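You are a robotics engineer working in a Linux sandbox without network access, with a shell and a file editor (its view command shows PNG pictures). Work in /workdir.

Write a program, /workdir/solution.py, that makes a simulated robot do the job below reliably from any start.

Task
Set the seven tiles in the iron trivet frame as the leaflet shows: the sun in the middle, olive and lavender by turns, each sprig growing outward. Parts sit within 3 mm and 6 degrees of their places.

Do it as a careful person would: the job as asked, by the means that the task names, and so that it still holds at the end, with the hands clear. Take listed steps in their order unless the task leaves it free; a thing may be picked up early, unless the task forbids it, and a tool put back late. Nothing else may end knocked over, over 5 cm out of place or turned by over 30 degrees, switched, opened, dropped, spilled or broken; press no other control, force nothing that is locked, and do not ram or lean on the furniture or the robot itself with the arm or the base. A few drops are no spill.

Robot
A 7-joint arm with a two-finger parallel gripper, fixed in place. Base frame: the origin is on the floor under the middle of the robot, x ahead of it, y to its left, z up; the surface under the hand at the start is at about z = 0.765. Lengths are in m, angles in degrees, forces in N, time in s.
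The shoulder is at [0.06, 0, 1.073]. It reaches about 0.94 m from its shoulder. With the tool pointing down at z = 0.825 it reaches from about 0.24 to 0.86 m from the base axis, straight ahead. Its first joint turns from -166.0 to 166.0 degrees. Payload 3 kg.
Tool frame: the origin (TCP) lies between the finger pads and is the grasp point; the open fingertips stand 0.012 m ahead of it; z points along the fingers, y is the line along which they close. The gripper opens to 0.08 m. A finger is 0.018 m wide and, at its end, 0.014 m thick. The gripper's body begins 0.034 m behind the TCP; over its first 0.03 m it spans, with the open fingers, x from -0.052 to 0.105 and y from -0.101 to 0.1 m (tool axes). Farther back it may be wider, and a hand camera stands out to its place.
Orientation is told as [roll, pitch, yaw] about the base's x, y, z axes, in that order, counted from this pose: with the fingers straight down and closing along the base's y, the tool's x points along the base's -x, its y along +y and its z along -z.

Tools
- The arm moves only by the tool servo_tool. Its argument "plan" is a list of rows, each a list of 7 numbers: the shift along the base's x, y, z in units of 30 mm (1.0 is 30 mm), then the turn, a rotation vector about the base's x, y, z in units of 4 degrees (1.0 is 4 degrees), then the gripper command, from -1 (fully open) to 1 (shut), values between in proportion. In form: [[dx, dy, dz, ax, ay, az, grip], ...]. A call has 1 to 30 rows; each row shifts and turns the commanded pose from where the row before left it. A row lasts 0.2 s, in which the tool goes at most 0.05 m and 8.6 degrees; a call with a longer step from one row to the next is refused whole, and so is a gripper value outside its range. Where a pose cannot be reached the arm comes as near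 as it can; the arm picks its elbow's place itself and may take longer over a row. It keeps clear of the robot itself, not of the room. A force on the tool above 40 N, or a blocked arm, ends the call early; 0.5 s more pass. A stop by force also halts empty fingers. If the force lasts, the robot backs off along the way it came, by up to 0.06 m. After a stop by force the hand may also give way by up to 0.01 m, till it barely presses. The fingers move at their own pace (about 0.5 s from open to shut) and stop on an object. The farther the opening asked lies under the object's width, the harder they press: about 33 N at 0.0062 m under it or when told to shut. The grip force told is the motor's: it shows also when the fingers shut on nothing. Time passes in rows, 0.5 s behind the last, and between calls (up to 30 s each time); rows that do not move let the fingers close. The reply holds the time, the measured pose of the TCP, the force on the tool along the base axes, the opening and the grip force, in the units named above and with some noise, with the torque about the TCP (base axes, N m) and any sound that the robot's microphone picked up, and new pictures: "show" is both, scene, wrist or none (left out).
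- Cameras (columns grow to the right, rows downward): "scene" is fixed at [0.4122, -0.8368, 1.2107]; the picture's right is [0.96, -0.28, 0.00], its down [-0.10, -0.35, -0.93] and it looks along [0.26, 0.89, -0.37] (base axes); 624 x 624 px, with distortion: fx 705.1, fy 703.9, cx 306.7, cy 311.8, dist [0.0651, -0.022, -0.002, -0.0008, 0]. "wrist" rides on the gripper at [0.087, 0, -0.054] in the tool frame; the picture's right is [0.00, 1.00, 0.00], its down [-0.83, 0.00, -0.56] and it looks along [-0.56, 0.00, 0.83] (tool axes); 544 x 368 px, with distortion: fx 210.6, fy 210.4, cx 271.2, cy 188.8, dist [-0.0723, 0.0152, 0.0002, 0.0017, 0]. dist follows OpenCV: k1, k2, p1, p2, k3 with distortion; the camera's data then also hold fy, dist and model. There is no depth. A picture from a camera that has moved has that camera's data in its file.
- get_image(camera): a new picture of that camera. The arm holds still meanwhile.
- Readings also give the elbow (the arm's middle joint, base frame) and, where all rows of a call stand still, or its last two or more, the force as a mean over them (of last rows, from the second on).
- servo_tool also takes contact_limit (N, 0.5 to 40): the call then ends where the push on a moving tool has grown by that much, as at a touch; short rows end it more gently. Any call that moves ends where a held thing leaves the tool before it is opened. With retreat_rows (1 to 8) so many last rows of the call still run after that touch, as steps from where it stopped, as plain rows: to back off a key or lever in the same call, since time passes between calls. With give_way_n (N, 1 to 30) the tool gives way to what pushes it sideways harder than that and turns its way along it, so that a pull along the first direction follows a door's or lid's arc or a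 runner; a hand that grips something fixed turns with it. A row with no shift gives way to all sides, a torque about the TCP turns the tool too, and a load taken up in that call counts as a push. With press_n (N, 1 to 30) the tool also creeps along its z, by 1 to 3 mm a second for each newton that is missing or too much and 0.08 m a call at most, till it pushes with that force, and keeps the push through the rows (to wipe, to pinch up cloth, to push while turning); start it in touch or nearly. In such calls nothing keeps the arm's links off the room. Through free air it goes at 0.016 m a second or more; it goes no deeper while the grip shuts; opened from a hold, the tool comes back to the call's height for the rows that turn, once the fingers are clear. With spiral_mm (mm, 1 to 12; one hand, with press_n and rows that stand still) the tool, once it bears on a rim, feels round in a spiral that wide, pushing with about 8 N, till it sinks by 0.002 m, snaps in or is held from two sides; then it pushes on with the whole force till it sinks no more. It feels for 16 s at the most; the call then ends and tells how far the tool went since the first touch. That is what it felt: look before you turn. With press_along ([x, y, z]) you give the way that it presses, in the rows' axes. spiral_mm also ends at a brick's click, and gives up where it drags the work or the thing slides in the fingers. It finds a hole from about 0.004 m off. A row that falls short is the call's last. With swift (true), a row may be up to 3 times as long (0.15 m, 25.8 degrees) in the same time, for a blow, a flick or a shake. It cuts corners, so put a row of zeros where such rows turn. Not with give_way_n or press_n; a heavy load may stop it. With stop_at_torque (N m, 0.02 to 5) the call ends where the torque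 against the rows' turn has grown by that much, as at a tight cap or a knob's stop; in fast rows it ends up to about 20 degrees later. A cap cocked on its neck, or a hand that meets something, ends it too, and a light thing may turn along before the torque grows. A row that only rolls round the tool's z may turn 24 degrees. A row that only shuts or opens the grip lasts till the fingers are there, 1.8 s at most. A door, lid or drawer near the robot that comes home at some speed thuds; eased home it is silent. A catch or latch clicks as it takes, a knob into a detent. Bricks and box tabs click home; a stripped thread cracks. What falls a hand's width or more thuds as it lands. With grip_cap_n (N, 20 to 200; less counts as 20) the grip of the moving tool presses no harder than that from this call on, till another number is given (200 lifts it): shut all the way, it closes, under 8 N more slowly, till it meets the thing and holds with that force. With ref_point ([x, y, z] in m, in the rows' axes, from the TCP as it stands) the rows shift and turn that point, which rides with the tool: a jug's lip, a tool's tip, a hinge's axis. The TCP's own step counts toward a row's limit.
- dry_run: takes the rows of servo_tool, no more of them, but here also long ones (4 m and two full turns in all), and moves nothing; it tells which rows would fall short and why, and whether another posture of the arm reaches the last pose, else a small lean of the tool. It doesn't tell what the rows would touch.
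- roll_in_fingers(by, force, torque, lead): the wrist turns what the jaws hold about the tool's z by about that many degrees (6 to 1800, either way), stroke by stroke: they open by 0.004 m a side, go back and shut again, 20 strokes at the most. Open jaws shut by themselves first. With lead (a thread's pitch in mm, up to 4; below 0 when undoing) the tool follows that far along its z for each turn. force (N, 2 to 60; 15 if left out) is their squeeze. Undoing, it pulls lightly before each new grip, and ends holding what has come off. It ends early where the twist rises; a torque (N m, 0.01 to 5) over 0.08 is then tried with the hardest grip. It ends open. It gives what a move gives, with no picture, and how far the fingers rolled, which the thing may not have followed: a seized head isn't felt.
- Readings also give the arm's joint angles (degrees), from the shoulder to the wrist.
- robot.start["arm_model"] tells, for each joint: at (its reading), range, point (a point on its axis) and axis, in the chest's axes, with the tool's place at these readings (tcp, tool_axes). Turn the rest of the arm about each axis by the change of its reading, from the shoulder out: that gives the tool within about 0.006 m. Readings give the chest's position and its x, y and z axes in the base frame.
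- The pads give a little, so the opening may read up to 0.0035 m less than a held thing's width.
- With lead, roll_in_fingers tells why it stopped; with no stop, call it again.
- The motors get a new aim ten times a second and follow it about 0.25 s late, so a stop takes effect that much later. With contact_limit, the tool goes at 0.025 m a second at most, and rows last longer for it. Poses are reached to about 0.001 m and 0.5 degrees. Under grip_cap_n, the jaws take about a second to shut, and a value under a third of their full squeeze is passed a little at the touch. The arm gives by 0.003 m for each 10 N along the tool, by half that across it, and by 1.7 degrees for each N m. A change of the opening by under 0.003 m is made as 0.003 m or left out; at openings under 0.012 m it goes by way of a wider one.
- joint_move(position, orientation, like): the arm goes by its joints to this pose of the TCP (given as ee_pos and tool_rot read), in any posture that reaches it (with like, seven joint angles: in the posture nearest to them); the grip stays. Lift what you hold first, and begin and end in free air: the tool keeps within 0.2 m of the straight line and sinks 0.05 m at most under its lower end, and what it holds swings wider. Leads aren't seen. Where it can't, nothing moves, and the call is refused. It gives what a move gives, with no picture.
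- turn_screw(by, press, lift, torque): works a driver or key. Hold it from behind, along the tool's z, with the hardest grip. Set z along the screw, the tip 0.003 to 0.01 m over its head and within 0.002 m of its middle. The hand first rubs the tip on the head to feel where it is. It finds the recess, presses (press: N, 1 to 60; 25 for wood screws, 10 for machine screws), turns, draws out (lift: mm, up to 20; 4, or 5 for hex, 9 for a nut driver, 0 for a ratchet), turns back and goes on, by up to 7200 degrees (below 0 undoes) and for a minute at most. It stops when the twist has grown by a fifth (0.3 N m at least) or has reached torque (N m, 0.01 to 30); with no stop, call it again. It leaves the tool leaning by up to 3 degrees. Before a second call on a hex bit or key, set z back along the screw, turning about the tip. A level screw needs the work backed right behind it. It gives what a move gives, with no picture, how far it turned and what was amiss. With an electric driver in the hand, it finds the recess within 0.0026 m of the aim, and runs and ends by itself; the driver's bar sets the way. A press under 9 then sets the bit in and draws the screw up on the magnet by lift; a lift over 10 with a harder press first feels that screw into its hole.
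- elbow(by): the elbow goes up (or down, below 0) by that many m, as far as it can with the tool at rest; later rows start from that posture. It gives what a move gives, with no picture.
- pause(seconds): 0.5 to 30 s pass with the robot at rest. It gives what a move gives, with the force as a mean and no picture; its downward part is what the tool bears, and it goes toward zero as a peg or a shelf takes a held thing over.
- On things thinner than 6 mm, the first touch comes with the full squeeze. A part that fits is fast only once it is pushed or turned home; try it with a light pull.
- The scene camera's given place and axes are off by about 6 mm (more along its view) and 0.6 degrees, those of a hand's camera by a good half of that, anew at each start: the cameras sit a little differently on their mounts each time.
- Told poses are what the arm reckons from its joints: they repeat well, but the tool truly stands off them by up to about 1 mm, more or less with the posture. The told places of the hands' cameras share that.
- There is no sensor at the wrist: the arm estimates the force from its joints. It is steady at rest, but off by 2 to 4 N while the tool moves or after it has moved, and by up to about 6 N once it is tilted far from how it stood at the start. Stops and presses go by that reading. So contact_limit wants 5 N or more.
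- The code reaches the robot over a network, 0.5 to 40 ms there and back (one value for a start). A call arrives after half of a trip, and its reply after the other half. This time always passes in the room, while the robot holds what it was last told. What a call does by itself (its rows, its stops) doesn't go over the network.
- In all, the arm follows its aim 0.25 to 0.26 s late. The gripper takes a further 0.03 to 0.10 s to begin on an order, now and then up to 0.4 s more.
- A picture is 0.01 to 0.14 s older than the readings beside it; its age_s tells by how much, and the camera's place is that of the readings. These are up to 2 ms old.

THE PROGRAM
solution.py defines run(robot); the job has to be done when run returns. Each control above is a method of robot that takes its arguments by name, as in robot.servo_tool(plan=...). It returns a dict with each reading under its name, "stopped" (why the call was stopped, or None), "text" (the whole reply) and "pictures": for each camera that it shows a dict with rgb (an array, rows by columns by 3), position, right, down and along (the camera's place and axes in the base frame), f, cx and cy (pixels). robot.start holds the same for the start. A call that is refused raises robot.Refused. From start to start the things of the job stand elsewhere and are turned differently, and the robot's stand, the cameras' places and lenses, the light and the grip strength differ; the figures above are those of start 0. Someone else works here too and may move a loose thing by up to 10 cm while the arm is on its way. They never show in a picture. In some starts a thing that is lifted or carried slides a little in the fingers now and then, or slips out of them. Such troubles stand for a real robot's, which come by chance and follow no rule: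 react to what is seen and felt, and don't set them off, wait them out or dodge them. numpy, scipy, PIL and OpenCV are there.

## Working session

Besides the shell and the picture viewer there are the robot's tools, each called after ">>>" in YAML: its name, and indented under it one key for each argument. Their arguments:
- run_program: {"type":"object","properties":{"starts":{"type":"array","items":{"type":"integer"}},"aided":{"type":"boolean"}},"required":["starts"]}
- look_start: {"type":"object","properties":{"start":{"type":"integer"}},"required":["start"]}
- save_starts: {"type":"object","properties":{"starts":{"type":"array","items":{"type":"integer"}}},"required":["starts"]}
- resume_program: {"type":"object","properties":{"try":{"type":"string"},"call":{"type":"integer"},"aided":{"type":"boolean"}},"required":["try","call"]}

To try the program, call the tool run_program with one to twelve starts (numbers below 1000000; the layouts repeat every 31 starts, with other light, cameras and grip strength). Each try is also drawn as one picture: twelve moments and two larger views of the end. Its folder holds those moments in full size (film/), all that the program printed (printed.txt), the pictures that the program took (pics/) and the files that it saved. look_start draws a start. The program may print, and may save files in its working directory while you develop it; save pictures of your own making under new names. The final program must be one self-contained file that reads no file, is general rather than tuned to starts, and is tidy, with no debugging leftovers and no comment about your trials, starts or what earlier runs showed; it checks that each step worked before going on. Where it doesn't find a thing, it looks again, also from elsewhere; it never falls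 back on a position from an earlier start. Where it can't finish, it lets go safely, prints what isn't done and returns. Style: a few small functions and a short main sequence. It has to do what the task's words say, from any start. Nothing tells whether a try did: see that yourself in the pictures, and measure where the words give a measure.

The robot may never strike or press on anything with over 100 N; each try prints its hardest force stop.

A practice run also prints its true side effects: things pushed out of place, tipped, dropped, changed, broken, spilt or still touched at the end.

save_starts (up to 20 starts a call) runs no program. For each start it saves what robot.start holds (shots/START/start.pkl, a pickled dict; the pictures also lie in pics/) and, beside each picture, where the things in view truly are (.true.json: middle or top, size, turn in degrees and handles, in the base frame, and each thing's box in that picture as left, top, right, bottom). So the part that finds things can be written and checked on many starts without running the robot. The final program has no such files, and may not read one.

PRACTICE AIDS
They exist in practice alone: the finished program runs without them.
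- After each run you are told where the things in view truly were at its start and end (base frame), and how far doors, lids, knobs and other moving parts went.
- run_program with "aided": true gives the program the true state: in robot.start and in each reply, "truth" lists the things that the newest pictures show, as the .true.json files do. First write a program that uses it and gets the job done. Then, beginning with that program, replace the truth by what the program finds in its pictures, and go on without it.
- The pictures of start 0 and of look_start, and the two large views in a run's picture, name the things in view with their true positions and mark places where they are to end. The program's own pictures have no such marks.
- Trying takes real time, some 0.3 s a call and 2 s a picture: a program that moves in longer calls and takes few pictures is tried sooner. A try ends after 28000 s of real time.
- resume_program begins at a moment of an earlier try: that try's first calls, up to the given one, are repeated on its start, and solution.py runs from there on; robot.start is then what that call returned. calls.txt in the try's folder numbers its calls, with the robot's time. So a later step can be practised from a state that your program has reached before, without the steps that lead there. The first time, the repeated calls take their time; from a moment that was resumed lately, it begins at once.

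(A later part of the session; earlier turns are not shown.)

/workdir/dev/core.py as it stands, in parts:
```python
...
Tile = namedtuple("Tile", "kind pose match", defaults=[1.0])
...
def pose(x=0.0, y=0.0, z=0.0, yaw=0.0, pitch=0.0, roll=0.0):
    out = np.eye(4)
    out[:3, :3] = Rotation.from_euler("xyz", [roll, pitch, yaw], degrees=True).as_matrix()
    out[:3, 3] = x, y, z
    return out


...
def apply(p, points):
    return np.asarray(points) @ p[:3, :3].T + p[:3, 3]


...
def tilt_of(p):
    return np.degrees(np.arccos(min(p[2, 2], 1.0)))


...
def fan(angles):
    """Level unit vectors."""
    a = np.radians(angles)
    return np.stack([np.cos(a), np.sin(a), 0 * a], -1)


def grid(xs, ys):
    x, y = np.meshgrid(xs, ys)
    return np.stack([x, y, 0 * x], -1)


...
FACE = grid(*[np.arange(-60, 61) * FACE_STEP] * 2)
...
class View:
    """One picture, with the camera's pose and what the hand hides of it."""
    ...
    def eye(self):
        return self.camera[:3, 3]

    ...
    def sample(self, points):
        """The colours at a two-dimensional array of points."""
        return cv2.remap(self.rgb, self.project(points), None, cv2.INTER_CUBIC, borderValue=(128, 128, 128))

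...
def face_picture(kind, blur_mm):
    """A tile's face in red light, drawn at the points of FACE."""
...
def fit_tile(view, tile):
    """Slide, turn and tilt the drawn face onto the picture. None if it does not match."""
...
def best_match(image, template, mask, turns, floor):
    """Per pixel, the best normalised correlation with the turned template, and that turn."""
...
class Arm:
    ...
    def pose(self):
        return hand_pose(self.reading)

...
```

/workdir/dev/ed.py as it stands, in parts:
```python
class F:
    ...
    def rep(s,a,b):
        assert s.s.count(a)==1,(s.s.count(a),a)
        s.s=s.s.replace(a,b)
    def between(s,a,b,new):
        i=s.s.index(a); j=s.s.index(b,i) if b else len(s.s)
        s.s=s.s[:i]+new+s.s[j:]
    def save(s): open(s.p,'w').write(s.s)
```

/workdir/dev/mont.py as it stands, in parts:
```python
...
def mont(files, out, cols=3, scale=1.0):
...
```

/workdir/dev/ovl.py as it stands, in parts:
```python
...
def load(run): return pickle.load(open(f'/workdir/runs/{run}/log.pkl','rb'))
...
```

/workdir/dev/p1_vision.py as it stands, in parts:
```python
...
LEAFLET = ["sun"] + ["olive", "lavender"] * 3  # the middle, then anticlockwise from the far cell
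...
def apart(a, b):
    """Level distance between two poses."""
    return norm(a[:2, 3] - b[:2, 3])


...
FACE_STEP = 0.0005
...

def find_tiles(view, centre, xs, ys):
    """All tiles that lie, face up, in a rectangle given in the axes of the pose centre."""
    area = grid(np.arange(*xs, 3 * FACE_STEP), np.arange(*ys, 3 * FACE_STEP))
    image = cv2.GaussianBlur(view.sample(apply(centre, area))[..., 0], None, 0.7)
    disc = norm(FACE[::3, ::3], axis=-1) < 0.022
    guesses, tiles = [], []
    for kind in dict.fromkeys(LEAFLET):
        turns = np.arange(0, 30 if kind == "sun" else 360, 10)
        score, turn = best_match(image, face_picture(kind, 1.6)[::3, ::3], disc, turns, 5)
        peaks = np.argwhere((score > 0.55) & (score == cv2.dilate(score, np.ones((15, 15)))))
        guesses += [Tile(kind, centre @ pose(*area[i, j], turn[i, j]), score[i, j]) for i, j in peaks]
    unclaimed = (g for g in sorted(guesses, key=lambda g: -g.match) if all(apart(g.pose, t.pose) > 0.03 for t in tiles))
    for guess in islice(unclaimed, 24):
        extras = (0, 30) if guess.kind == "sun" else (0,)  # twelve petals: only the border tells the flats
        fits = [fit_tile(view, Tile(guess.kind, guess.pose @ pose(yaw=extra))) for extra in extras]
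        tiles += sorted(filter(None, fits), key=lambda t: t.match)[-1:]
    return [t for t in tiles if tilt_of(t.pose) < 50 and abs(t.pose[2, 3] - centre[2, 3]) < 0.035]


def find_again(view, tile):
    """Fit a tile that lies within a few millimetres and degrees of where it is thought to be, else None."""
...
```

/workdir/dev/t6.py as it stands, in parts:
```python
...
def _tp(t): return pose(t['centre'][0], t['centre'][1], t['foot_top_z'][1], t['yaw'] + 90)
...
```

```bash
cd /workdir/dev && cat p3_dev.py; echo ------; cat p4_fault.py; echo ------; cat build.sh; echo -----; cat lg.sh; echo ----; cat ovl.py; echo ----; cat ed.py; echo; cat show.sh; ls; ls ../runs
```

```text
# ---- development wrapper (not part of the final program)
import pickle, time
np.set_printoptions(precision=1, suppress=True, linewidth=200)
_LOG = []
def _tp(t): return pose(t['centre'][0], t['centre'][1], t['foot_top_z'][1], t['yaw'] + 90)
def _wrap(cls, name, after):
    f = getattr(cls, name)
    def g(self, *a, **k):
        try:
            r = f(self, *a, **k)
        except Retry:
            after(self, 'RAISED', *a, **k); raise
        after(self, r, *a, **k); return r
    setattr(cls, name, g)
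def _six(p): return np.r_[p[:3, 3] * 1e3, Rotation.from_matrix(p[:3, :3]).as_euler('xyz', degrees=True)]
def _mv(self, r, goal, step=0.03, feel=False):
    rd = self.reading
    print('  %6.1f move' % rd['time'], (goal[:3, 3] * 1e3), 'wt %.0f' % wrist_turn(goal), 'err', (self.pose[:3, 3] - goal[:3, 3]) * 1e3, 'feel' * feel, r, 'gap', rd['finger_gap'], rd['ft_force'], (rd['stopped'] or '')[:110], rd.get('sound', ''))
_wrap(Arm, 'move', _mv)
def _lk(self, r):
    _LOG.append(dict(self.reading, mount=self.mount, hold=self.hold and tuple(self.hold)))
    print('  %6.1f look #%d' % (self.reading['time'], len(_LOG) - 1))
_wrap(Arm, 'look', _lk)
_wrap(Arm, 'jaws', lambda s, r, o: print('  %6.1f jaws' % s.reading['time'], o, s.reading['finger_gap'], s.reading['gripper_force']))
def _truth(s): return [t for t in s.reading.get('truth', []) if t['name'].endswith(' tile')]
def _near(s, p):
    T = _truth(s)
    if not T: return ''
    t = min(T, key=lambda t: norm(_tp(t)[:3, 3] - p[:3, 3]))
    return 'truth %s d=%s dyaw %.1f tilt %s' % (t['name'][:3], (p[:3, 3] - _tp(t)[:3, 3]) * 1e3, wrap(yaw_of(p) - yaw_of(_tp(t)), 60 if 'sun' in t['name'] else 360), t['tilt'])
_wrap(Job, 'prepare', lambda s, r: print('PREP', r, s.frame is not None and _six(s.frame), _six(s.arm.mount)))
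_wrap(Job, 'survey', lambda s, r, k: print('SURVEY', k, r, _six(s.frame), *['\n      %s %s %.2f %s' % (t.kind, _six(t.pose), t.match, _near(s.arm, t.pose)) for t in s.loose]))
_wrap(Job, 'choose_grip', lambda s, r, c: print('GRIP', c, r if r == 'RAISED' else '%s %s' % (_six(r[0].pose), _six(r[1]))))
_ft = find_again
def find_again(view, tile):
    r = _ft(view, tile); fit_tile.res = r
    return r
def _m(): return '%.2f' % fit_tile.res.match if fit_tile.res else 'NOFIT'
_wrap(Job, 'measure', lambda s, r, t: print('MEAS', _m(), r if r == 'RAISED' else '%s %s' % (_six(r.pose), _near(s.arm, r.pose))))
_wrap(Arm, 'check_hold', lambda s, r: print('HOLD', _six(s.hold.pose), _m(), _near(s, s.held().pose)))
_wrap(Job, 'aim_at', lambda s, r, c: print('AIM', c, r, _six(s.frame)))
_wrap(Job, 'follow_frame', lambda s, r, v: print('FOLLOW', r, _six(s.frame)))
_wrap(Job, 'sits_right', lambda s, r, v, c: print('SITS', c, r, _m(), fit_tile.res and '%s %s' % (_six(inv(seat_of(s.frame, c)) @ fit_tile.res.pose), _near(s.arm, fit_tile.res.pose))))
_run = run
def run(robot):
    try:
        _run(robot)
    finally:
        pickle.dump(_LOG, open('log.pkl', 'wb'))
        print('\n' * 2000)
------
_rng = None
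_count = Counter()
_mv0 = Arm.move
def _fmove(self, goal, step=0.03, feel=False):
    global _rng
    if _rng is None: _rng = np.random.default_rng(int(abs(self.reading['ee_pos'][0]) * 1e4) + SEED)
    job = _J[0]
    d = apart(goal, self.aim)
    if self.hold and d > 0.04 and _count[len(job.done)] < 2 and _rng.random() < 0.35:
        _count[len(job.done)] += 1
        f = 1 - _rng.random() * min(1, 0.15 / d)
        mid = self.aim.copy(); mid[:3, 3] += f * (goal[:3, 3] - self.aim[:3, 3])
        mid[:3, :3] = goal[:3, :3] if f > 0.5 else self.aim[:3, :3]
        _mv0(self, mid)
        print('FAULT drop at', _six(inv(job.frame) @ self.held().pose))
        self.hold = None
        self.jaws(0.056); self.jaws(0.0)
        raise Retry('injected slip')
    return _mv0(self, goal, step, feel)
Arm.move = _fmove
_J = []
_init = Job.__init__
def _i(self, robot): _init(self, robot); _J[:] = [self]
Job.__init__ = _i
_rel = Job.release
def _release(self):
    if apart(self.arm.held().pose, self.frame) < 0.1 and _count['r', len(self.done)] < 1 and (_rng.random() < 0.3 or len(self.done) == 6):
        _count['r', len(self.done)] += 1
        r, a, y = _rng.uniform(0.0015, 0.0045), _rng.uniform(0, 360), _rng.normal(0, 3)
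        h = self.arm.pose.copy(); h[2, 3] += self.frame[2, 3] + 0.016 + 0.010 - self.arm.held().pose[2, 3]
        _mv0(self.arm, h); _mv0(self.arm, pose(*r * fan(a)) @ h @ pose(yaw=y))
        print('FAULT misplace', _six(inv(seat_of(self.frame, len(self.done))) @ self.arm.held().pose))
    return _rel(self)
Job.release = _release
SEED = 0
------
#!/bin/bash
cd /workdir/dev
cat p1_vision.py p2_job.py > core.py
if [ "$1" = dev ]; then cat core.py p3_dev.py > ../solution.py; else cp core.py ../solution.py; fi
python3 -m py_compile ../solution.py && wc -l ../solution.py
-----
#!/bin/bash
grep -v '^$' /workdir/runs/$1/printed.txt | grep -v -E ' move | jaws | look #|^      [a-z]' | sed 's/np.float64//g; s/array//g' | cut -c1-${2:-200}
----
import pickle,sys,cv2,numpy as np
from core import *
from mont import mont
def load(run): return pickle.load(open(f'/workdir/runs/{run}/log.pkl','rb'))
def bgr(rd): return cv2.cvtColor(rd['pictures']['wrist']['rgb'],cv2.COLOR_RGB2BGR)
def big(view,s=3): return cv2.resize(cv2.cvtColor(view.rgb.astype(np.uint8),cv2.COLOR_RGB2BGR),None,fx=s,fy=s,interpolation=cv2.INTER_CUBIC)
def dots(im,view,pts,col,s=3,r=2):
    for u,v in view.project(pts).reshape(-1,2): cv2.circle(im,(int(round((u+.5)*s-.5)),int(round((v+.5)*s-.5))),r,col,-1)
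----
class F:
    def __init__(s,p): s.p=p; s.s=open(p).read()
    def rep(s,a,b):
        assert s.s.count(a)==1,(s.s.count(a),a)
        s.s=s.s.replace(a,b)
    def between(s,a,b,new):
        i=s.s.index(a); j=s.s.index(b,i) if b else len(s.s)
        s.s=s.s[:i]+new+s.s[j:]
    def save(s): open(s.p,'w').write(s.s)

show () 
{ 
    grep -v '^$' runs/$1/printed.txt | sed 's/np.float64//g; s/array//g' | grep -v '^      [a-z]' | awk -v a=$2 -v b=$3 '{ if ($1+0>0) t=$1+0; if (t>=a && t<=b) print }' | cut -c1-210
}
X.pkl
build.sh
cal0.py
cal1.py
core.py
core_old.py
ed.py
lg.sh
load.py
mont.py
motion.py
ovl.py
p1_old.py
p1_vision.py
p2_job.py
p2_old.py
p3_dev.py
p4_drop.py
p4_fault.py
show.sh
t0.py
t1.py
t10.py
t11.py
t12.py
t13.py
t14.py
t15.py
t16.py
t2.py
t3.py
t4.py
t5.py
t6.py
t7.py
t8.py
t9.py
v0.py
x0.npy
002_start1
004_start0
005_start0
005_start16
005_start23
006_start0
007_start0
008_start14
008_start21
008_start23
009_start10
009_start16
009_start20
009_start29
009_start30
009_start8
010_start10
010_start17
010_start20
010_start22
010_start25
010_start29
011_start1
011_start17
011_start2
011_start25
012_start3
012_start4
012_start5
012_start6
```

```bash
cd /workdir/dev && ./lg.sh 012_start6 170 | tail -n 120 | head -n 110; cat t15.py; echo ----; cat t16.py; echo ----; cat t11.py
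```

```text
FOLLOW True [620.3  57.6 777.2   0.    0.   -1.5]
FOLLOW True [620.3  57.6 777.2   0.    0.   -1.5]
FOLLOW True [620.3  57.6 777.2   0.    0.   -1.5]
FOLLOW True [620.3  57.6 777.2   0.    0.   -1.5]
FOLLOW False [620.3  57.6 777.2   0.    0.   -1.5]
FOLLOW True [620.3  57.6 777.2   0.    0.   -1.5]
FOLLOW True [620.3  57.6 777.2   0.    0.   -1.5]
FOLLOW True [620.3  57.6 777.2   0.    0.   -1.5]
FOLLOW False [620.3  57.6 777.2   0.    0.   -1.5]
SURVEY olive RAISED [620.3  57.6 777.2   0.    0.   -1.5] 
setback: no loose olive tile is to be seen
FOLLOW True [620.3  57.6 777.2   0.    0.   -1.5]
FOLLOW True [620.3  57.6 777.2   0.    0.   -1.5]
FOLLOW True [620.3  57.6 777.2   0.    0.   -1.5]
FOLLOW True [620.3  57.6 777.2   0.    0.   -1.5]
FOLLOW True [620.3  57.6 777.2   0.    0.   -1.5]
FOLLOW False [620.3  57.6 777.2   0.    0.   -1.5]
FOLLOW True [620.3  57.6 777.2   0.    0.   -1.5]
FOLLOW True [620.3  57.6 777.2   0.    0.   -1.5]
FOLLOW True [620.3  57.6 777.2   0.    0.   -1.5]
FOLLOW False [620.3  57.6 777.2   0.    0.   -1.5]
SURVEY olive RAISED [620.3  57.6 777.2   0.    0.   -1.5] 
setback: no loose olive tile is to be seen
FOLLOW True [620.3  57.6 777.2   0.    0.   -1.5]
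FOLLOW True [620.3  57.6 777.2   0.    0.   -1.5]
FOLLOW True [620.3  57.6 777.2   0.    0.   -1.5]
FOLLOW True [620.3  57.6 777.2   0.    0.   -1.5]
FOLLOW True [620.3  57.6 777.2   0.    0.   -1.5]
FOLLOW False [620.3  57.6 777.2   0.    0.   -1.5]
FOLLOW True [620.3  57.6 777.2   0.    0.   -1.5]
FOLLOW True [620.3  57.6 777.2   0.    0.   -1.5]
FOLLOW True [620.3  57.6 777.2   0.    0.   -1.5]
FOLLOW False [620.3  57.6 777.2   0.    0.   -1.5]
SURVEY olive RAISED [620.3  57.6 777.2   0.    0.   -1.5] 
setback: no loose olive tile is to be seen
FOLLOW True [620.3  57.6 777.2   0.    0.   -1.5]
FOLLOW True [620.3  57.6 777.2   0.    0.   -1.5]
FOLLOW True [620.3  57.6 777.2   0.    0.   -1.5]
FOLLOW True [620.3  57.6 777.2   0.    0.   -1.5]
FOLLOW True [620.3  57.6 777.2   0.    0.   -1.5]
FOLLOW False [620.3  57.6 777.2   0.    0.   -1.5]
FOLLOW True [620.3  57.6 777.2   0.    0.   -1.5]
FOLLOW True [620.3  57.6 777.2   0.    0.   -1.5]
FOLLOW True [620.3  57.6 777.2   0.    0.   -1.5]
FOLLOW False [620.3  57.6 777.2   0.    0.   -1.5]
SURVEY olive RAISED [620.3  57.6 777.2   0.    0.   -1.5] 
setback: no loose olive tile is to be seen
FOLLOW True [620.3  57.6 777.2   0.    0.   -1.5]
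FOLLOW True [620.3  57.6 777.2   0.    0.   -1.5]
FOLLOW True [620.3  57.6 777.2   0.    0.   -1.5]
FOLLOW True [620.3  57.6 777.2   0.    0.   -1.5]
FOLLOW True [620.3  57.6 777.2   0.    0.   -1.5]
FOLLOW False [620.3  57.6 777.2   0.    0.   -1.5]
FOLLOW True [620.3  57.6 777.2   0.    0.   -1.5]
FOLLOW True [620.3  57.6 777.2   0.    0.   -1.5]
FOLLOW True [620.3  57.6 777.2   0.    0.   -1.5]
FOLLOW False [620.3  57.6 777.2   0.    0.   -1.5]
SURVEY olive RAISED [620.3  57.6 777.2   0.    0.   -1.5] 
setback: no loose olive tile is to be seen
FOLLOW True [620.3  57.6 777.2   0.    0.   -1.5]
FOLLOW True [620.3  57.6 777.2   0.    0.   -1.5]
FOLLOW True [620.3  57.6 777.2   0.    0.   -1.5]
FOLLOW True [620.3  57.6 777.2   0.    0.   -1.5]
FOLLOW True [620.3  57.6 777.2   0.    0.   -1.5]
FOLLOW False [620.3  57.6 777.2   0.    0.   -1.5]
FOLLOW True [620.3  57.6 777.2   0.    0.   -1.5]
FOLLOW True [620.3  57.6 777.2   0.    0.   -1.5]
FOLLOW True [620.3  57.6 777.2   0.    0.   -1.5]
FOLLOW False [620.3  57.6 777.2   0.    0.   -1.5]
SURVEY olive RAISED [620.3  57.6 777.2   0.    0.   -1.5] 
setback: no loose olive tile is to be seen
FOLLOW True [620.3  57.6 777.2   0.    0.   -1.5]
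FOLLOW True [620.3  57.6 777.2   0.    0.   -1.5]
FOLLOW True [620.3  57.6 777.2   0.    0.   -1.5]
FOLLOW True [620.3  57.6 777.2   0.    0.   -1.5]
FOLLOW True [620.3  57.6 777.2   0.    0.   -1.5]
FOLLOW False [620.3  57.6 777.2   0.    0.   -1.5]
FOLLOW True [620.3  57.6 777.2   0.    0.   -1.5]
FOLLOW True [620.3  57.6 777.2   0.    0.   -1.5]
FOLLOW True [620.3  57.6 777.2   0.    0.   -1.5]
FOLLOW False [620.3  57.6 777.2   0.    0.   -1.5]
SURVEY olive RAISED [620.3  57.6 777.2   0.    0.   -1.5] 
setback: no loose olive tile is to be seen
FOLLOW True [620.3  57.6 777.2   0.    0.   -1.5]
FOLLOW True [620.3  57.6 777.2   0.    0.   -1.5]
FOLLOW True [620.3  57.6 777.2   0.    0.   -1.5]
FOLLOW True [620.3  57.6 777.2   0.    0.   -1.5]
FOLLOW True [620.3  57.6 777.2   0.    0.   -1.5]
FOLLOW False [620.3  57.6 777.2   0.    0.   -1.5]
FOLLOW True [620.3  57.6 777.2   0.    0.   -1.5]
FOLLOW True [620.3  57.6 777.2   0.    0.   -1.5]
FOLLOW True [620.3  57.6 777.2   0.    0.   -1.5]
FOLLOW False [620.3  57.6 777.2   0.    0.   -1.5]
SURVEY olive RAISED [620.3  57.6 777.2   0.    0.   -1.5] 
setback: no loose olive tile is to be seen
FOLLOW True [620.3  57.6 777.2   0.    0.   -1.5]
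FOLLOW True [620.3  57.6 777.2   0.    0.   -1.5]
FOLLOW True [620.3  57.6 777.2   0.    0.   -1.5]
FOLLOW True [620.3  57.6 777.2   0.    0.   -1.5]
FOLLOW True [620.3  57.6 777.2   0.    0.   -1.5]
FOLLOW False [620.3  57.6 777.2   0.    0.   -1.5]
FOLLOW True [620.3  57.6 777.2   0.    0.   -1.5]
FOLLOW True [620.3  57.6 777.2   0.    0.   -1.5]
FOLLOW True [620.3  57.6 777.2   0.    0.   -1.5]
FOLLOW False [620.3  57.6 777.2   0.    0.   -1.5]
SURVEY olive RAISED [620.3  57.6 777.2   0.    0.   -1.5] 
setback: no loose olive tile is to be seen
FOLLOW True [620.3  57.6 777.2   0.    0.   -1.5]
FOLLOW True [620.3  57.6 777.2   0.    0.   -1.5]
FOLLOW True [620.3  57.6 777.2   0.    0.   -1.5]
from ovl import *
import core
A=load('010_start20')
tr=np.array([.6345,.4895,.7905])
c=pose(*tr[:2],0.791,35)
for i in range(57,66):
    v=View(A[i],'wrist',A[i]['mount'])
    area=grid(*[np.arange(-0.045,0.045,0.0015)]*2)
    image=cv2.GaussianBlur(v.sample(apply(c,area))[...,0],None,0.7)
    disc=norm(FACE[::3,::3],axis=-1)<0.022
    score,turn=best_match(image,face_picture('lavender',1.6)[::3,::3],disc,np.arange(0,360,10),5)
    score[norm(area,axis=-1)>0.015]=0
    b=np.unravel_index(score.argmax(),score.shape)
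    g=Tile('lavender',c@pose(*area[b],turn[b]))
    r=fit_tile(v,g)
    print(i,round(norm(v.eye-tr),2),score[b].round(2),round(yaw_of(g.pose)),r and (round(r.match,2),round(tilt_of(r.pose))))
----
from ovl import *
import core
A=load('010_start20')
tr=pose(.6345,.4895,.7905)
c=pose(.551,.419,0.791,41)
for i in range(57,66):
    view=View(A[i],'wrist',A[i]['mount'])
    xs,ys=WORK_AREA
    area = grid(np.arange(*xs, 3 * FACE_STEP), np.arange(*ys, 3 * FACE_STEP))
    image = cv2.GaussianBlur(view.sample(apply(c, area))[..., 0], None, 0.7)
    disc = norm(FACE[::3, ::3], axis=-1) < 0.022
    out=[]
    for floor in (5,15,25):
        guesses=[]
        for kind in dict.fromkeys(LEAFLET):
            turns = np.arange(0, 30 if kind == "sun" else 360, 10)
            score, turn = best_match(image, face_picture(kind, 1.6)[::3, ::3], disc, turns, floor)
            peaks = np.argwhere((score > 0.3) & (score == cv2.dilate(score, np.ones((15, 15)))))
            guesses += [Tile(kind, c @ pose(*area[i, j], turn[i, j]), score[i, j]) for i, j in peaks]
        guesses.sort(key=lambda g:-g.match)
        r=[k for k,g in enumerate(guesses) if g.kind=='lavender' and apart(g.pose,tr)<0.015]
        near=[g for g in guesses if apart(g.pose,tr)<0.12 and g.kind=='lavender' and apart(g.pose,c)>0.09]
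        rn=[k for k,g in enumerate(near) if apart(g.pose,tr)<0.015]
        out.append((floor,r[:1],rn[:1],r and round(guesses[r[0]].match,2),sum(g.match>0.42 for g in guesses)))
    print(i,out)
----
from ovl import *
import core, core_old, time, sys
from t6 import _tp
tot={'new':np.zeros(5),'old':np.zeros(5)}
for run in sys.argv[1:]:
    L=load(run)
    for i,rd in enumerate(L):
        if rd['hold'] or rd['ee_pos'][2]<0.95 or i<5: continue
        F=[t for t in rd['truth'] if 'frame' in t['name']]
        if not F: continue
        f=F[0]; c=pose(*f['centre'][:2],0.791,f['yaw']+90)
        T=[t for t in rd['truth'] if t['name'].endswith(' tile')]
        for name,m in (('new',core),('old',core_old)):
            v=m.View(rd,'wrist',rd['mount']); t0=time.time()
            got=m.find_tiles(v,c,*WORK_AREA); dt=time.time()-t0
            vis=[t for t in T if v.sees(apply(_tp(t),CORNERS)).all()]
            ok=lambda g,t: t['name'].startswith(g.kind) and apart(g.pose,_tp(t))<0.015 and abs(wrap(yaw_of(g.pose)-yaw_of(_tp(t)),60 if g.kind=='sun' else 360))<6
            miss=[t for t in vis if not any(ok(g,t) for g in got)]
            false=[g for g in got if not any(ok(g,t) for t in T)]
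            tot[name]+=[1,len(vis),len(miss),len(false),dt]
            if name=='new' and (miss or false): print(run,i,'miss',[(t['name'],t['centre'],t['tilt'],round(norm(t['centre']-v.eye),2)) for t in miss],'false',[(g.kind,g.pose[:3,3].round(3),round(g.match,2)) for g in false])
print(tot)
```

```bash
cd /workdir/dev && cat mont.py; cat > t17.py <<'E'
from ovl import *
A=load('012_start6')
print(len(A))
for i,rd in enumerate(A):
    T=[t for t in rd['truth'] if t['name'].startswith('olive') and abs(t['centre'][0]-0.729)<0.01 and abs(t['centre'][1]-0.074)<0.01]
    if T and i<130: print(i, round(rd['time'],1), np.round(rd['ee_pos'],3), np.round(rd['tool_rot']), T[0]['tilt'], T[0]['yaw'], rd['hold'] is not None)
E
python3 t17.py; grep -n -E 'FAULT|setback|set tile' ../runs/012_start6/printed.txt | head -40 | cut -c1-150
```

```text
import cv2, sys, numpy as np
def mont(files, out, cols=3, scale=1.0):
    ims=[]
    for f in files:
        im=cv2.imread(f) if isinstance(f,str) else f
        im=cv2.resize(im,None,fx=scale,fy=scale,interpolation=cv2.INTER_CUBIC if scale>1 else cv2.INTER_AREA)
        if isinstance(f,str): cv2.putText(im,f.split('/')[-1][:-4],(4,14),0,0.5,(0,255,0),1)
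        ims.append(im)
    h=max(i.shape[0] for i in ims); w=max(i.shape[1] for i in ims)
    ims=[cv2.copyMakeBorder(i,0,h-i.shape[0],0,w-i.shape[1],0) for i in ims]
    while len(ims)%cols: ims.append(np.zeros_like(ims[0]))
    cv2.imwrite(out,np.vstack([np.hstack(ims[r:r+cols]) for r in range(0,len(ims),cols)]))
if __name__=='__main__':
    mont(sys.argv[4:], sys.argv[1], int(sys.argv[2]), float(sys.argv[3]))
172
23 152.2 [0.718 0.079 0.969] [0. 0. 7.] 32 -79.0 False
24 159.6 [ 0.76  -0.108  0.845] [-0.  0. -5.] 32 -79.0 False
25 164.1 [ 0.759 -0.107  0.793] [ 0.  0. -5.] 32 -79.0 False
26 170.7 [0.717 0.03  0.829] [ -0.   0. -31.] 32 -79.0 True
27 174.9 [0.675 0.056 0.804] [  0.   0. -32.] 29 -78.0 True
28 184.0 [0.716 0.03  0.843] [  0.   0. -32.] 29 -78.0 False
29 187.0 [0.643 0.046 1.018] [-0. -0.  4.] 29 -78.0 False
30 194.8 [ 0.549 -0.156  0.849] [  0.   0. -40.] 29 -78.0 False
31 199.5 [ 0.55  -0.156  0.794] [ -0.   0. -40.] 29 -78.0 False
32 208.8 [0.649 0.155 0.829] [ 0.  0. 88.] 29 -78.0 True
33 218.1 [0.653 0.144 0.969] [ 0.  0. 14.] 29 -78.0 False
34 226.1 [0.649 0.143 0.856] [-0.  2. 88.] 29 -78.0 False
35 230.7 [0.649 0.143 0.802] [-0. -0. 88.] 29 -78.0 False
36 236.2 [0.65  0.154 0.829] [ 0.  0. 89.] 29 -78.0 True
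37 240.4 [0.648 0.104 0.804] [-0. -0. 89.] 29 -78.0 True
38 249.4 [0.65  0.154 0.843] [-0. -0. 88.] 29 -78.0 False
39 253.4 [0.643 0.046 1.017] [ 0. -0.  4.] 29 -78.0 False
40 261.1 [ 0.69  -0.161  0.846] [  0.   0. -35.] 29 -78.0 False
41 265.9 [ 0.69  -0.159  0.794] [ -0.  -0. -35.] 29 -78.0 False
42 272.5 [0.636 0.079 0.829] [  0.  -0. -32.] 29 -78.0 True
43 276.7 [0.594 0.105 0.804] [ -0.   0. -32.] 29 -78.0 True
44 287.4 [0.635 0.079 0.843] [ -0.   0. -32.] 29 -78.0 False
45 290.3 [0.644 0.046 1.017] [-0. -0.  5.] 29 -78.0 False
46 301.0 [0.682 0.279 0.847] [ -0.   0. 168.] 29 -78.0 False
47 305.8 [0.679 0.277 0.793] [  0.   0. 169.] 29 -78.0 False
48 315.3 [0.61  0.083 0.829] [ 0.  0. 29.] 29 -78.0 True
49 323.3 [0.607 0.079 0.969] [ 0. -0.  8.] 29 -78.0 False
50 325.5 [0.639 0.062 0.916] [-0.  0.  6.] 29 -78.0 False
51 332.0 [0.603 0.081 0.868] [ 1.  1. 26.] 29 -78.0 False
52 336.7 [0.603 0.081 0.813] [-0. -0. 27.] 29 -78.0 False
53 341.9 [0.612 0.086 0.829] [ 0.  0. 26.] 29 -78.0 True
54 350.3 [0.578 0.063 0.969] [ 0. -0.  7.] 29 -78.0 False
55 352.4 [0.64  0.061 0.917] [0. 0. 6.] 29 -78.0 False
56 358.3 [0.616 0.07  0.843] [0. 0. 7.] 29 -78.0 False
57 360.7 [0.567 0.061 0.86 ] [ -7. -10.  22.] 29 -78.0 False
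58 365.6 [0.566 0.061 0.806] [ -9. -11.  22.] 29 -78.0 False
59 371.6 [0.614 0.086 0.83 ] [-0.  6. 25.] 29 -78.0 True
60 375.8 [0.567 0.06  0.804] [ 0.  6. 29.] 29 -78.0 True
61 389.2 [0.61  0.082 0.844] [-0.  0. 27.] 29 -78.0 False
62 392.2 [0.643 0.046 1.017] [0. 0. 4.] 29 -78.0 False
63 398.9 [0.676 0.191 1.017] [-0.  0. 17.] 29 -78.0 False
64 406.3 [ 0.67  -0.1    1.017] [ 0.  0. -9.] 29 -78.0 False
65 413.6 [0.473 0.048 1.017] [ 0. -0.  7.] 29 -78.0 False
66 421.2 [0.614 0.181 1.017] [ 0.  0. 90.] 29 -78.0 False
67 428.3 [ 0.597 -0.117  1.017] [-0. -0. 60.] 29 -78.0 False
68 436.4 [ 0.623 -0.108  1.017] [  0.  -0. 159.] 29 -78.0 False
69 448.3 [0.602 0.21  1.017] [ -0.  -0. -50.] 29 -78.0 False
70 451.6 [0.636 0.061 0.917] [0. 0. 6.] 29 -78.0 False
71 458.4 [0.457 0.186 1.017] [-0.  0. 66.] 29 -78.0 False
72 465.7 [ 0.441 -0.106  1.017] [ 0.  0. 26.] 29 -78.0 False
73 473.2 [0.643 0.046 1.017] [0. 0. 4.] 29 -78.0 False
74 479.7 [0.678 0.191 1.017] [-0. -0. 17.] 29 -78.0 False
75 487.0 [ 0.67  -0.101  1.018] [  0.  -0. -10.] 29 -78.0 False
76 494.2 [0.472 0.05  1.017] [-0. -0.  7.] 29 -78.0 False
77 501.9 [0.613 0.182 1.018] [ 0. -0. 90.] 29 -78.0 False
78 509.1 [ 0.597 -0.116  1.018] [ 0. -0. 60.] 29 -78.0 False
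79 517.3 [ 0.622 -0.108  1.018] [  0.   0. 159.] 29 -78.0 False
80 529.1 [0.604 0.211 1.017] [ -0.   0. -50.] 29 -78.0 False
81 532.5 [0.637 0.062 0.918] [0. 0. 6.] 29 -78.0 False
82 539.1 [0.457 0.186 1.017] [-0.  0. 66.] 29 -78.0 False
83 546.5 [ 0.441 -0.107  1.017] [ 0.  0. 26.] 29 -78.0 False
84 554.3 [0.643 0.045 1.018] [0. 0. 5.] 29 -78.0 False
85 560.9 [0.677 0.191 1.017] [ 0. -0. 17.] 29 -78.0 False
86 568.3 [ 0.669 -0.101  1.017] [ -0.  -0. -10.] 29 -78.0 False
87 575.5 [0.473 0.048 1.017] [ 0. -0.  7.] 29 -78.0 False
88 583.3 [0.614 0.181 1.017] [ 0.  0. 90.] 29 -78.0 False
89 590.4 [ 0.598 -0.117  1.017] [-0.  0. 60.] 29 -78.0 False
90 598.9 [ 0.622 -0.108  1.017] [  0.   0. 159.] 29 -78.0 False
91 611.0 [0.604 0.21  1.017] [ -0.   0. -50.] 29 -78.0 False
92 614.3 [0.636 0.062 0.917] [0. 0. 6.] 29 -78.0 False
93 621.1 [0.458 0.186 1.017] [-0. -0. 66.] 29 -78.0 False
94 628.4 [ 0.442 -0.105  1.017] [ 0. -0. 26.] 29 -78.0 False
95 636.0 [0.643 0.046 1.018] [0. 0. 4.] 29 -78.0 False
96 642.5 [0.678 0.191 1.018] [-0.  0. 17.] 29 -78.0 False
97 649.7 [ 0.67  -0.101  1.018] [-0.  0. -9.] 29 -78.0 False
98 657.1 [0.474 0.049 1.017] [0. 0. 7.] 29 -78.0 False
99 664.7 [0.614 0.182 1.017] [ 0.  0. 90.] 29 -78.0 False
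100 671.7 [ 0.598 -0.117  1.018] [ 0. -0. 59.] 29 -78.0 False
101 680.1 [ 0.622 -0.108  1.017] [  0.  -0. 159.] 29 -78.0 False
102 692.0 [0.604 0.211 1.017] [ -0.   0. -50.] 29 -78.0 False
103 695.3 [0.636 0.061 0.917] [0. 0. 6.] 29 -78.0 False
104 701.9 [0.458 0.186 1.018] [-0.  0. 66.] 29 -78.0 False
105 709.3 [ 0.442 -0.106  1.018] [ 0.  0. 26.] 29 -78.0 False
106 717.0 [0.643 0.046 1.016] [0. 0. 5.] 29 -78.0 False
107 723.1 [0.678 0.19  1.017] [-0. -0. 17.] 29 -78.0 False
108 730.5 [ 0.67  -0.102  1.017] [ -0.  -0. -10.] 29 -78.0 False
109 737.7 [0.474 0.048 1.017] [ 0. -0.  7.] 29 -78.0 False
110 745.5 [0.614 0.18  1.017] [ 0.  0. 90.] 29 -78.0 False
111 752.9 [ 0.598 -0.117  1.018] [ 0.  0. 59.] 29 -78.0 False
112 761.2 [ 0.622 -0.108  1.018] [  0.   0. 159.] 29 -78.0 False
113 772.8 [0.604 0.21  1.017] [ -0.  -0. -50.] 29 -78.0 False
114 776.1 [0.636 0.062 0.917] [0. 0. 6.] 29 -78.0 False
115 782.8 [0.458 0.185 1.018] [-0.  0. 66.] 29 -78.0 False
116 789.9 [ 0.441 -0.106  1.017] [ 0.  0. 26.] 29 -78.0 False
117 797.4 [0.643 0.046 1.017] [ 0. -0.  5.] 29 -78.0 False
118 803.8 [0.678 0.191 1.017] [-0. -0. 17.] 29 -78.0 False
119 811.4 [ 0.669 -0.101  1.017] [ 0.  0. -9.] 29 -78.0 False
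120 818.7 [0.473 0.049 1.017] [0. 0. 6.] 29 -78.0 False
121 826.5 [0.614 0.181 1.017] [-0. -0. 90.] 29 -78.0 False
122 833.4 [ 0.598 -0.116  1.017] [ 0. -0. 59.] 29 -78.0 False
123 841.6 [ 0.622 -0.108  1.017] [  0.   0. 160.] 29 -78.0 False
124 853.4 [0.604 0.21  1.017] [  0.   0. -50.] 29 -78.0 False
125 856.8 [0.636 0.061 0.917] [0. 0. 6.] 29 -78.0 False
126 863.8 [0.457 0.186 1.017] [ 0. -0. 66.] 29 -78.0 False
127 871.4 [ 0.441 -0.106  1.017] [-0.  0. 26.] 29 -78.0 False
128 879.0 [0.644 0.046 1.017] [0. 0. 4.] 29 -78.0 False
129 885.7 [0.677 0.191 1.017] [-0.  0. 17.] 29 -78.0 False
45:FAULT drop at [37.2 -4.3 47.7  0.2  0.   0.1]
49:setback: injected slip
91:FAULT misplace [-0.  -1.9 10.6  0.   0.2 -2.9]
98:set tile 1 of 7 (sun)
123:FAULT drop at [52.2 73.9 48.3 -0.2 -0.   0.4]
127:setback: injected slip
155:FAULT drop at [94.7 22.1 48.2  0.1  0.2 -0.4]
158:setback: injected slip
197:set tile 2 of 7 (olive)
223:FAULT drop at [27.6 86.3 48.3  0.1  0.6 59.7]
226:setback: injected slip
264:set tile 3 of 7 (lavender)
296:FAULT misplace [ 0.3 -1.5 10.   0.  -0.3 -0.6]
303:set tile 4 of 7 (olive)
327:FAULT drop at [-16.1  21.3  47.4  -0.9  -0.5 179.7]
330:setback: injected slip
358:FAULT drop at [ -46.6    4.1   48.6    0.1    0.  -179.8]
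361:setback: injected slip
407:set tile 5 of 7 (lavender)
442:setback: no loose olive tile is to be seen
480:setback: no loose olive tile is to be seen
518:setback: no loose olive tile is to be seen
556:setback: no loose olive tile is to be seen
594:setback: no loose olive tile is to be seen
632:setback: no loose olive tile is to be seen
670:setback: no loose olive tile is to be seen
708:setback: no loose olive tile is to be seen
746:setback: no loose olive tile is to be seen
784:setback: no loose olive tile is to be seen
```

```bash
cd /workdir/dev && cat > t18.py <<'E'
from ovl import *
A=load('012_start6')
ims=[]
for i in (23,28,62,63,64,66,67,68,69,70):
    rd=A[i]; v=View(rd,'wrist',rd['mount'])
    c=pose(0.70,0.07,0.795)
    area=grid(np.arange(-.08,.08,.0005),np.arange(.08,-.08,-.0005))
    im=cv2.cvtColor(np.clip(v.sample(apply(c,area)),0,255).astype(np.uint8),cv2.COLOR_RGB2BGR)
    cv2.putText(im,str(i),(4,14),0,.5,(0,255,0),1)
    ims.append(im)
mont(ims,'/workdir/pics/lean6.png',5,1.0)
print([t for t in A[62]['truth'] if t['name'].startswith('olive')])
E
python3 t18.py
```

```text
[{'name': 'olive tile', 'centre': [0.729, 0.074, 0.783], 'size': [0.058, 0.05, 0.016], 'yaw': -78.0, 'tilt': 29, 'foot_top_z': [0.764, 0.802]}, {'name': 'olive tile', 'centre': [0.594, 0.106, 0.785], 'size': [0.058, 0.05, 0.016], 'yaw': 27.0, 'tilt': 0, 'foot_top_z': [0.777, 0.793]}, {'name': 'olive tile', 'centre': [0.675, 0.057, 0.785], 'size': [0.058, 0.05, 0.016], 'yaw': -91.0, 'tilt': 0, 'foot_top_z': [0.777, 0.793]}]
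```

View /workdir/pics/lean6.png

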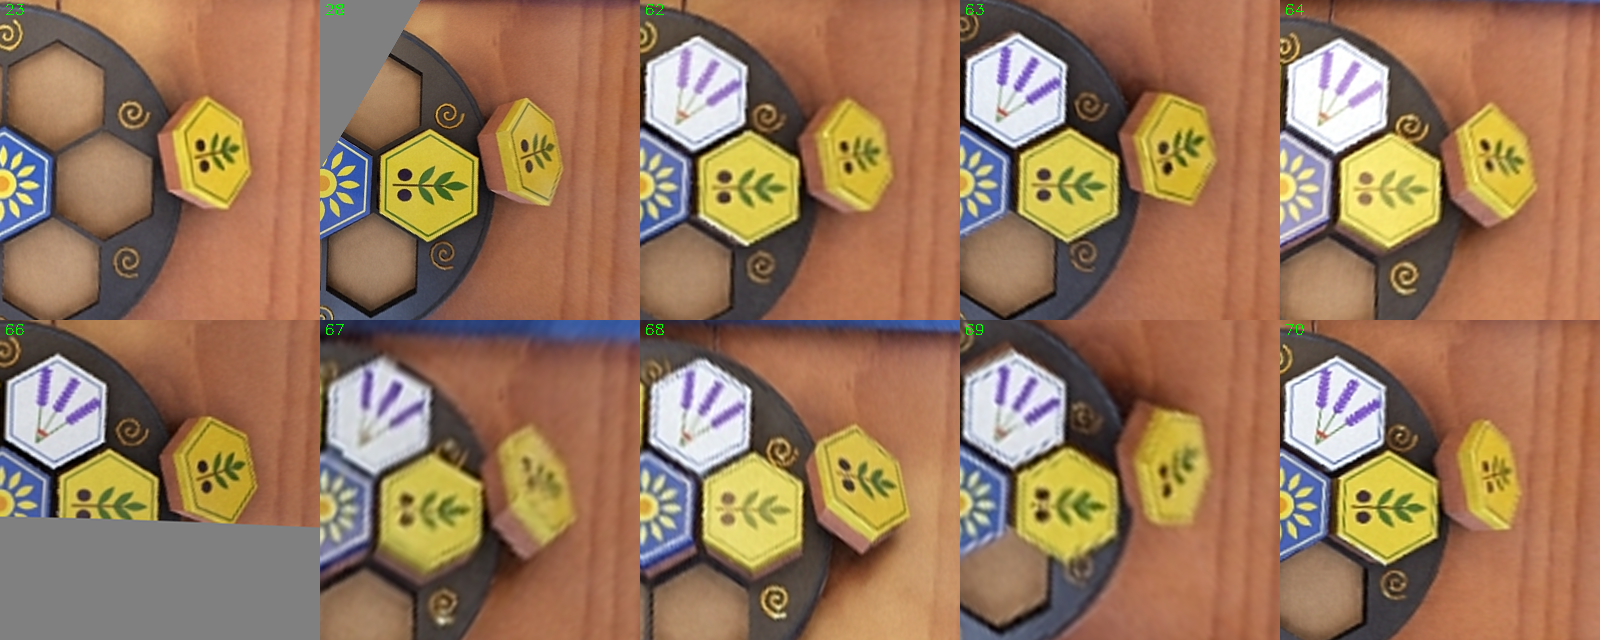

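```bash
cd /workdir/dev && cat > t19.py <<'E'
from ovl import *
import time
def squeeze(direction, by=0.28):
    d=fan(np.array(float(direction)))
    return np.eye(3)-by*np.outer(d,d)
def trial(A,idx,tr,kind):
    for i in idx:
        v=View(A[i],'wrist',A[i]['mount'])
        c=pose(*tr[:2],0.791)
        out=[]
        for S in [np.eye(3)]+[squeeze(a) for a in (0,45,90,135)]:
            area=grid(*[np.arange(-0.06,0.06,0.0015)]*2)@S
            image=cv2.GaussianBlur(v.sample(apply(c,area))[...,0],None,0.7)
            disc=norm(FACE[::3,::3],axis=-1)<0.022
            score,turn=best_match(image,face_picture(kind,1.6)[::3,::3],disc,np.arange(0,360,10),5)
            score[norm(area,axis=-1)>0.02]=0
            b=np.unravel_index(score.argmax(),score.shape)
            g=Tile(kind,c@pose(*area[b],turn[b]))
            r=fit_tile(v,g)
            out.append('%.2f%s'%(score[b],'/%.2f,%2d'%(r.match,tilt_of(r.pose)) if r else '/-------'))
        print(i,'%.2f'%norm(v.eye-tr),*out)
trial(load('012_start6'),[23,28,29,62,63,64,65,66,67,68,69,70,71,72],np.array([.733,.074,.79]),'olive')
trial(load('010_start20'),range(57,66),np.array([.6345,.4895,.7905]),'lavender')
E
python3 t19.py
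```

```text
23 0.25 0.59/------- 0.86/0.98,32 0.67/0.89,31 0.55/------- 0.61/-------
28 0.14 0.56/------- 0.60/------- 0.56/------- 0.53/------- 0.54/-------
29 0.33 0.62/------- 0.79/0.87,26 0.64/0.95,27 0.56/------- 0.59/-------
62 0.33 0.60/------- 0.79/0.96,27 0.66/0.95,27 0.56/------- 0.60/-------
63 0.33 0.58/0.97,28 0.93/0.92,28 0.69/------- 0.64/------- 0.64/0.97,28
64 0.36 0.54/------- 0.68/------- 0.63/------- 0.55/------- 0.62/-------
65 0.44 0.43/------- 0.44/------- 0.41/------- 0.43/------- 0.43/-------
66 0.31 0.57/0.99,28 0.91/0.99,28 0.73/0.99,28 0.59/------- 0.63/0.99,28
67 0.42 0.41/------- 0.58/------- 0.54/------- 0.49/------- 0.44/-------
68 0.35 0.65/------- 0.74/------- 0.88/0.85,29 0.65/------- 0.69/0.98,28
69 0.39 0.51/------- 0.82/------- 0.64/------- 0.62/------- 0.65/-------
70 0.26 0.40/------- 0.59/------- 0.49/------- 0.43/------- 0.45/-------
71 0.42 0.35/------- 0.48/------- 0.37/------- 0.38/------- 0.43/-------
72 0.51 0.46/------- 0.45/------- 0.43/------- 0.49/------- 0.49/-------
57 0.28 0.52/0.94,24 0.66/0.93,24 0.90/0.95,25 0.58/0.94,24 0.49/0.92,24
58 0.27 0.64/0.97,25 0.73/0.97,25 0.94/0.97,25 0.76/0.97,25 0.60/0.97,25
59 0.32 0.47/0.94,24 0.62/0.96,24 0.87/0.95,24 0.55/0.94,24 0.48/-------
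60 0.33 0.53/0.97,26 0.76/0.97,26 0.81/0.97,26 0.52/0.97,26 0.53/-------
61 0.33 0.49/------- 0.59/------- 0.90/0.96,25 0.68/0.95,25 0.48/-------
62 0.43 0.53/------- 0.53/------- 0.51/------- 0.54/------- 0.53/-------
63 0.31 0.48/------- 0.48/------- 0.51/------- 0.49/------- 0.48/-------
64 0.39 0.49/------- 0.49/------- 0.84/0.91,21 0.58/0.89,20 0.50/-------
65 0.33 0.73/0.98,25 0.69/0.98,25 0.89/0.98,25 0.89/0.98,25 0.67/0.98,25
```

```bash
cd /workdir/dev && cp p1_vision.py p1_b.py && cp p2_job.py p2_b.py && python3 - <<'E'
from ed import F
f=F('p1_vision.py')
f.rep('''def find_tiles(view, centre, xs, ys):
    """All tiles that lie, face up, in a rectangle given in the axes of the pose centre."""
    area = grid(np.arange(*xs, 3 * FACE_STEP), np.arange(*ys, 3 * FACE_STEP))
''','''def find_tiles(view, centre, xs, ys, slope=0):
    """The tiles that lie face up in a rectangle (in centre's axes), sloping down along x by about so many degrees."""
    shortened = 1 - slope / 100
    area = grid(np.arange(*xs, 3 * FACE_STEP * shortened), np.arange(*ys, 3 * FACE_STEP))
''')
f.rep('''        guesses += [Tile(kind, centre @ pose(*area[i, j], turn[i, j]), score[i, j]) for i, j in peaks]
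''','''        for i, j in peaks:
            guesses.append(Tile(kind, centre @ pose(*area[i, j], pitch=slope) @ pose(yaw=turn[i, j]), score[i, j]))
''')
f.save()
E
./build.sh >/dev/null; cat > t20.py <<'E'
from ovl import *
import time
from t6 import _tp
def trial(A,idx,tr,kind,spot):
    for i in idx:
        v=View(A[i],'wrist',A[i]['mount']); t0=time.time()
        out=[]; false=[]
        T=[t for t in A[i]['truth'] if t['name'].endswith(' tile')]
        for a in range(0,360,60):
            got=find_tiles(v,pose(*spot,0.791,a),(-.15,.15),(-.15,.15),26)
            r=[g for g in got if g.kind==kind and apart(g.pose,pose(*tr))<0.02]
            out.append('%.2f,%2d'%(r[0].match,tilt_of(r[0].pose)) if r else '-------')
            false+=[(g.kind,g.pose[:3,3].round(3),round(g.match,2),round(tilt_of(g.pose))) for g in got if not any(t['name'].startswith(g.kind) and apart(g.pose,_tp(t))<0.02 for t in T)]
        print(i,'%.2f'%norm(v.eye-tr),*out,'%.1fs'%(time.time()-t0),false)
trial(load('012_start6'),[23,28,29,62,63,64,65,66,67,68,69,70,71,72],np.array([.733,.074,.79]),'olive',(.70,.06))
trial(load('010_start20'),range(57,66),np.array([.6345,.4895,.7905]),'lavender',(.6,.45))
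E
python3 t20.py
```

```text
23 0.25 0.99,32 ------- ------- ------- ------- ------- 18.9s []
28 0.14 ------- ------- ------- ------- ------- ------- 24.0s []
29 0.33 0.97,27 ------- ------- ------- ------- ------- 18.6s []
62 0.33 0.97,27 ------- ------- ------- ------- ------- 18.4s []
63 0.33 0.98,28 ------- ------- ------- ------- ------- 18.2s []
64 0.36 0.98,28 ------- ------- ------- ------- ------- 18.0s []
65 0.44 ------- ------- ------- ------- ------- ------- 16.9s []
66 0.31 0.99,28 ------- 0.98,29 ------- ------- 0.99,28 16.1s []
67 0.42 ------- ------- ------- ------- ------- ------- 17.7s [('lavender', array([0.571, 0.093, 0.757]), np.float64(0.83), 8), ('lavender', array([0.572, 0.092, 0.757]), np.float64(0.81), 8)]
68 0.35 0.99,28 0.99,28 ------- ------- ------- 0.98,29 16.8s []
69 0.39 0.95,27 ------- ------- ------- ------- ------- 17.2s [('lavender', array([0.569, 0.032, 0.759]), np.float64(0.87), 6), ('lavender', array([0.656, 0.086, 0.768]), np.float64(0.85), 7)]
70 0.26 ------- ------- ------- ------- ------- ------- 16.3s []
71 0.42 ------- ------- ------- ------- ------- ------- 15.9s [('lavender', array([0.668, 0.101, 0.766]), np.float64(0.85), 8)]
72 0.51 ------- ------- ------- ------- ------- ------- 15.5s [('lavender', array([0.581, 0.074, 0.773]), np.float64(0.89), 7), ('lavender', array([0.686, 0.135, 0.758]), np.float64(0.82), 17), ('lavender', array([0.592, 0.081, 0.763]), np.float64(0.83), 8)]
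57 0.28 0.97,25 0.97,25 ------- ------- ------- ------- 16.5s []
58 0.27 0.98,25 0.98,25 ------- ------- ------- ------- 16.2s []
59 0.32 ------- 0.96,24 ------- ------- ------- ------- 16.8s []
60 0.33 0.97,26 0.97,26 ------- 0.90,25 ------- ------- 17.6s []
61 0.33 0.98,26 0.98,25 ------- ------- ------- ------- 17.5s []
62 0.43 ------- ------- ------- ------- ------- ------- 17.5s []
63 0.31 ------- ------- ------- ------- ------- ------- 14.8s []
64 0.39 ------- 0.95,24 ------- ------- ------- ------- 18.5s [('lavender', array([0.481, 0.411, 0.765]), np.float64(0.91), 5)]
65 0.33 0.98,25 0.98,25 0.82,12 ------- ------- ------- 16.8s []
```

```bash
cd /workdir/dev && python3 - <<'E'
from ed import F
f=F('p1_vision.py')
f.between('def find_tiles(view','def find_again(','''def guess_tiles(view, centre, xs, ys, slope=0):
    """Where tiles may lie in a rectangle (in centre's axes), sloping down along x by so many degrees."""
    shortened = 1 - slope / 100
    area = grid(np.arange(*xs, 3 * FACE_STEP * shortened), np.arange(*ys, 3 * FACE_STEP))
    image = cv2.GaussianBlur(view.sample(apply(centre, area))[..., 0], None, 0.7)
    disc = norm(FACE[::3, ::3], axis=-1) < 0.022
    for kind in dict.fromkeys(LEAFLET):
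        turns = np.arange(0, 30 if kind == "sun" else 360, 10)
        score, turn = best_match(image, face_picture(kind, 1.6)[::3, ::3], disc, turns, 5)
        for i, j in np.argwhere((score > 0.55) & (score == cv2.dilate(score, np.ones((15, 15))))):
            yield Tile(kind, centre @ pose(*area[i, j], pitch=slope) @ pose(yaw=turn[i, j]), score[i, j])


def confirm_tiles(view, guesses, height):
    """The tiles that the best guesses turn out to be, if they lie face up at about this height."""
    tiles = []
    unclaimed = (g for g in sorted(guesses, key=lambda g: -g.match) if all(apart(g.pose, t.pose) > 0.03 for t in tiles))
    for guess in islice(unclaimed, 24):
        extras = (0, 30) if guess.kind == "sun" else (0,)  # twelve petals: only the border tells the flats
        fits = [fit_tile(view, Tile(guess.kind, guess.pose @ pose(yaw=extra))) for extra in extras]
        tiles += sorted(filter(None, fits), key=lambda t: t.match)[-1:]
    return [t for t in tiles if tilt_of(t.pose) < 50 and abs(t.pose[2, 3] - height) < 0.035]


def find_tiles(view, centre, xs, ys):
    return confirm_tiles(view, guess_tiles(view, centre, xs, ys), centre[2, 3])


def find_leaning_tiles(view, centre):
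    """Tiles that lean on something; they look shorter than those that lie flat."""
    span = (-0.15, 0.15)
    guesses = [g for way in range(0, 360, 60) for g in guess_tiles(view, centre @ pose(yaw=way), span, span, 26)]
    return [t for t in confirm_tiles(view, guesses, centre[2, 3]) if tilt_of(t.pose) > 18]


''')
f.save()
E
./build.sh >/dev/null; cat > t20.py <<'E'
from ovl import *
import time
from t6 import _tp
def trial(A,idx,tr,kind,spot):
    for i in idx:
        v=View(A[i],'wrist',A[i]['mount']); t0=time.time()
        T=[t for t in A[i]['truth'] if t['name'].endswith(' tile')]
        got=find_leaning_tiles(v,pose(*spot,0.791,17))
        r=[g for g in got if g.kind==kind and apart(g.pose,pose(*tr))<0.02]
        false=[(g.kind,g.pose[:3,3].round(3),round(g.match,2),round(tilt_of(g.pose))) for g in got if not any(t['name'].startswith(g.kind) and apart(g.pose,_tp(t))<0.02 for t in T)]
        print(i,'%.2f'%norm(v.eye-tr),'%.2f,%2d'%(r[0].match,tilt_of(r[0].pose)) if r else '-------',r and r[0].pose[:3,3].round(3),'%.1fs'%(time.time()-t0),false)
trial(load('012_start6'),[23,28,29,62,63,64,65,66,67,68,69,70,71,72],np.array([.733,.074,.79]),'olive',(.70,.06))
trial(load('010_start20'),range(57,66),np.array([.6345,.4895,.7905]),'lavender',(.6,.45))
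E
python3 t20.py
```

```text
23 0.25 0.99,32 [0.731 0.074 0.789] 3.9s []
28 0.14 ------- [] 5.0s []
29 0.33 0.97,27 [0.736 0.074 0.785] 4.1s []
62 0.33 0.97,27 [0.737 0.074 0.784] 4.1s []
63 0.33 0.98,28 [0.734 0.073 0.788] 4.1s []
64 0.36 0.98,28 [0.735 0.076 0.787] 3.8s []
65 0.44 ------- [] 3.9s []
66 0.31 0.99,28 [0.733 0.074 0.789] 4.0s []
67 0.42 ------- [] 3.8s []
68 0.35 0.99,28 [0.734 0.076 0.788] 4.3s []
69 0.39 0.95,27 [0.736 0.069 0.785] 3.9s []
70 0.26 ------- [] 3.8s []
71 0.42 ------- [] 3.6s []
72 0.51 ------- [] 3.6s []
57 0.28 0.97,25 [0.637 0.491 0.789] 3.8s []
58 0.27 0.98,25 [0.637 0.492 0.788] 3.9s []
59 0.32 0.97,25 [0.637 0.491 0.789] 4.0s []
60 0.33 0.97,26 [0.636 0.49  0.791] 4.1s []
61 0.33 ------- [] 4.1s []
62 0.43 ------- [] 4.0s []
63 0.31 ------- [] 4.0s []
64 0.39 ------- [] 4.2s []
65 0.33 0.98,25 [0.637 0.491 0.791] 4.0s []
```

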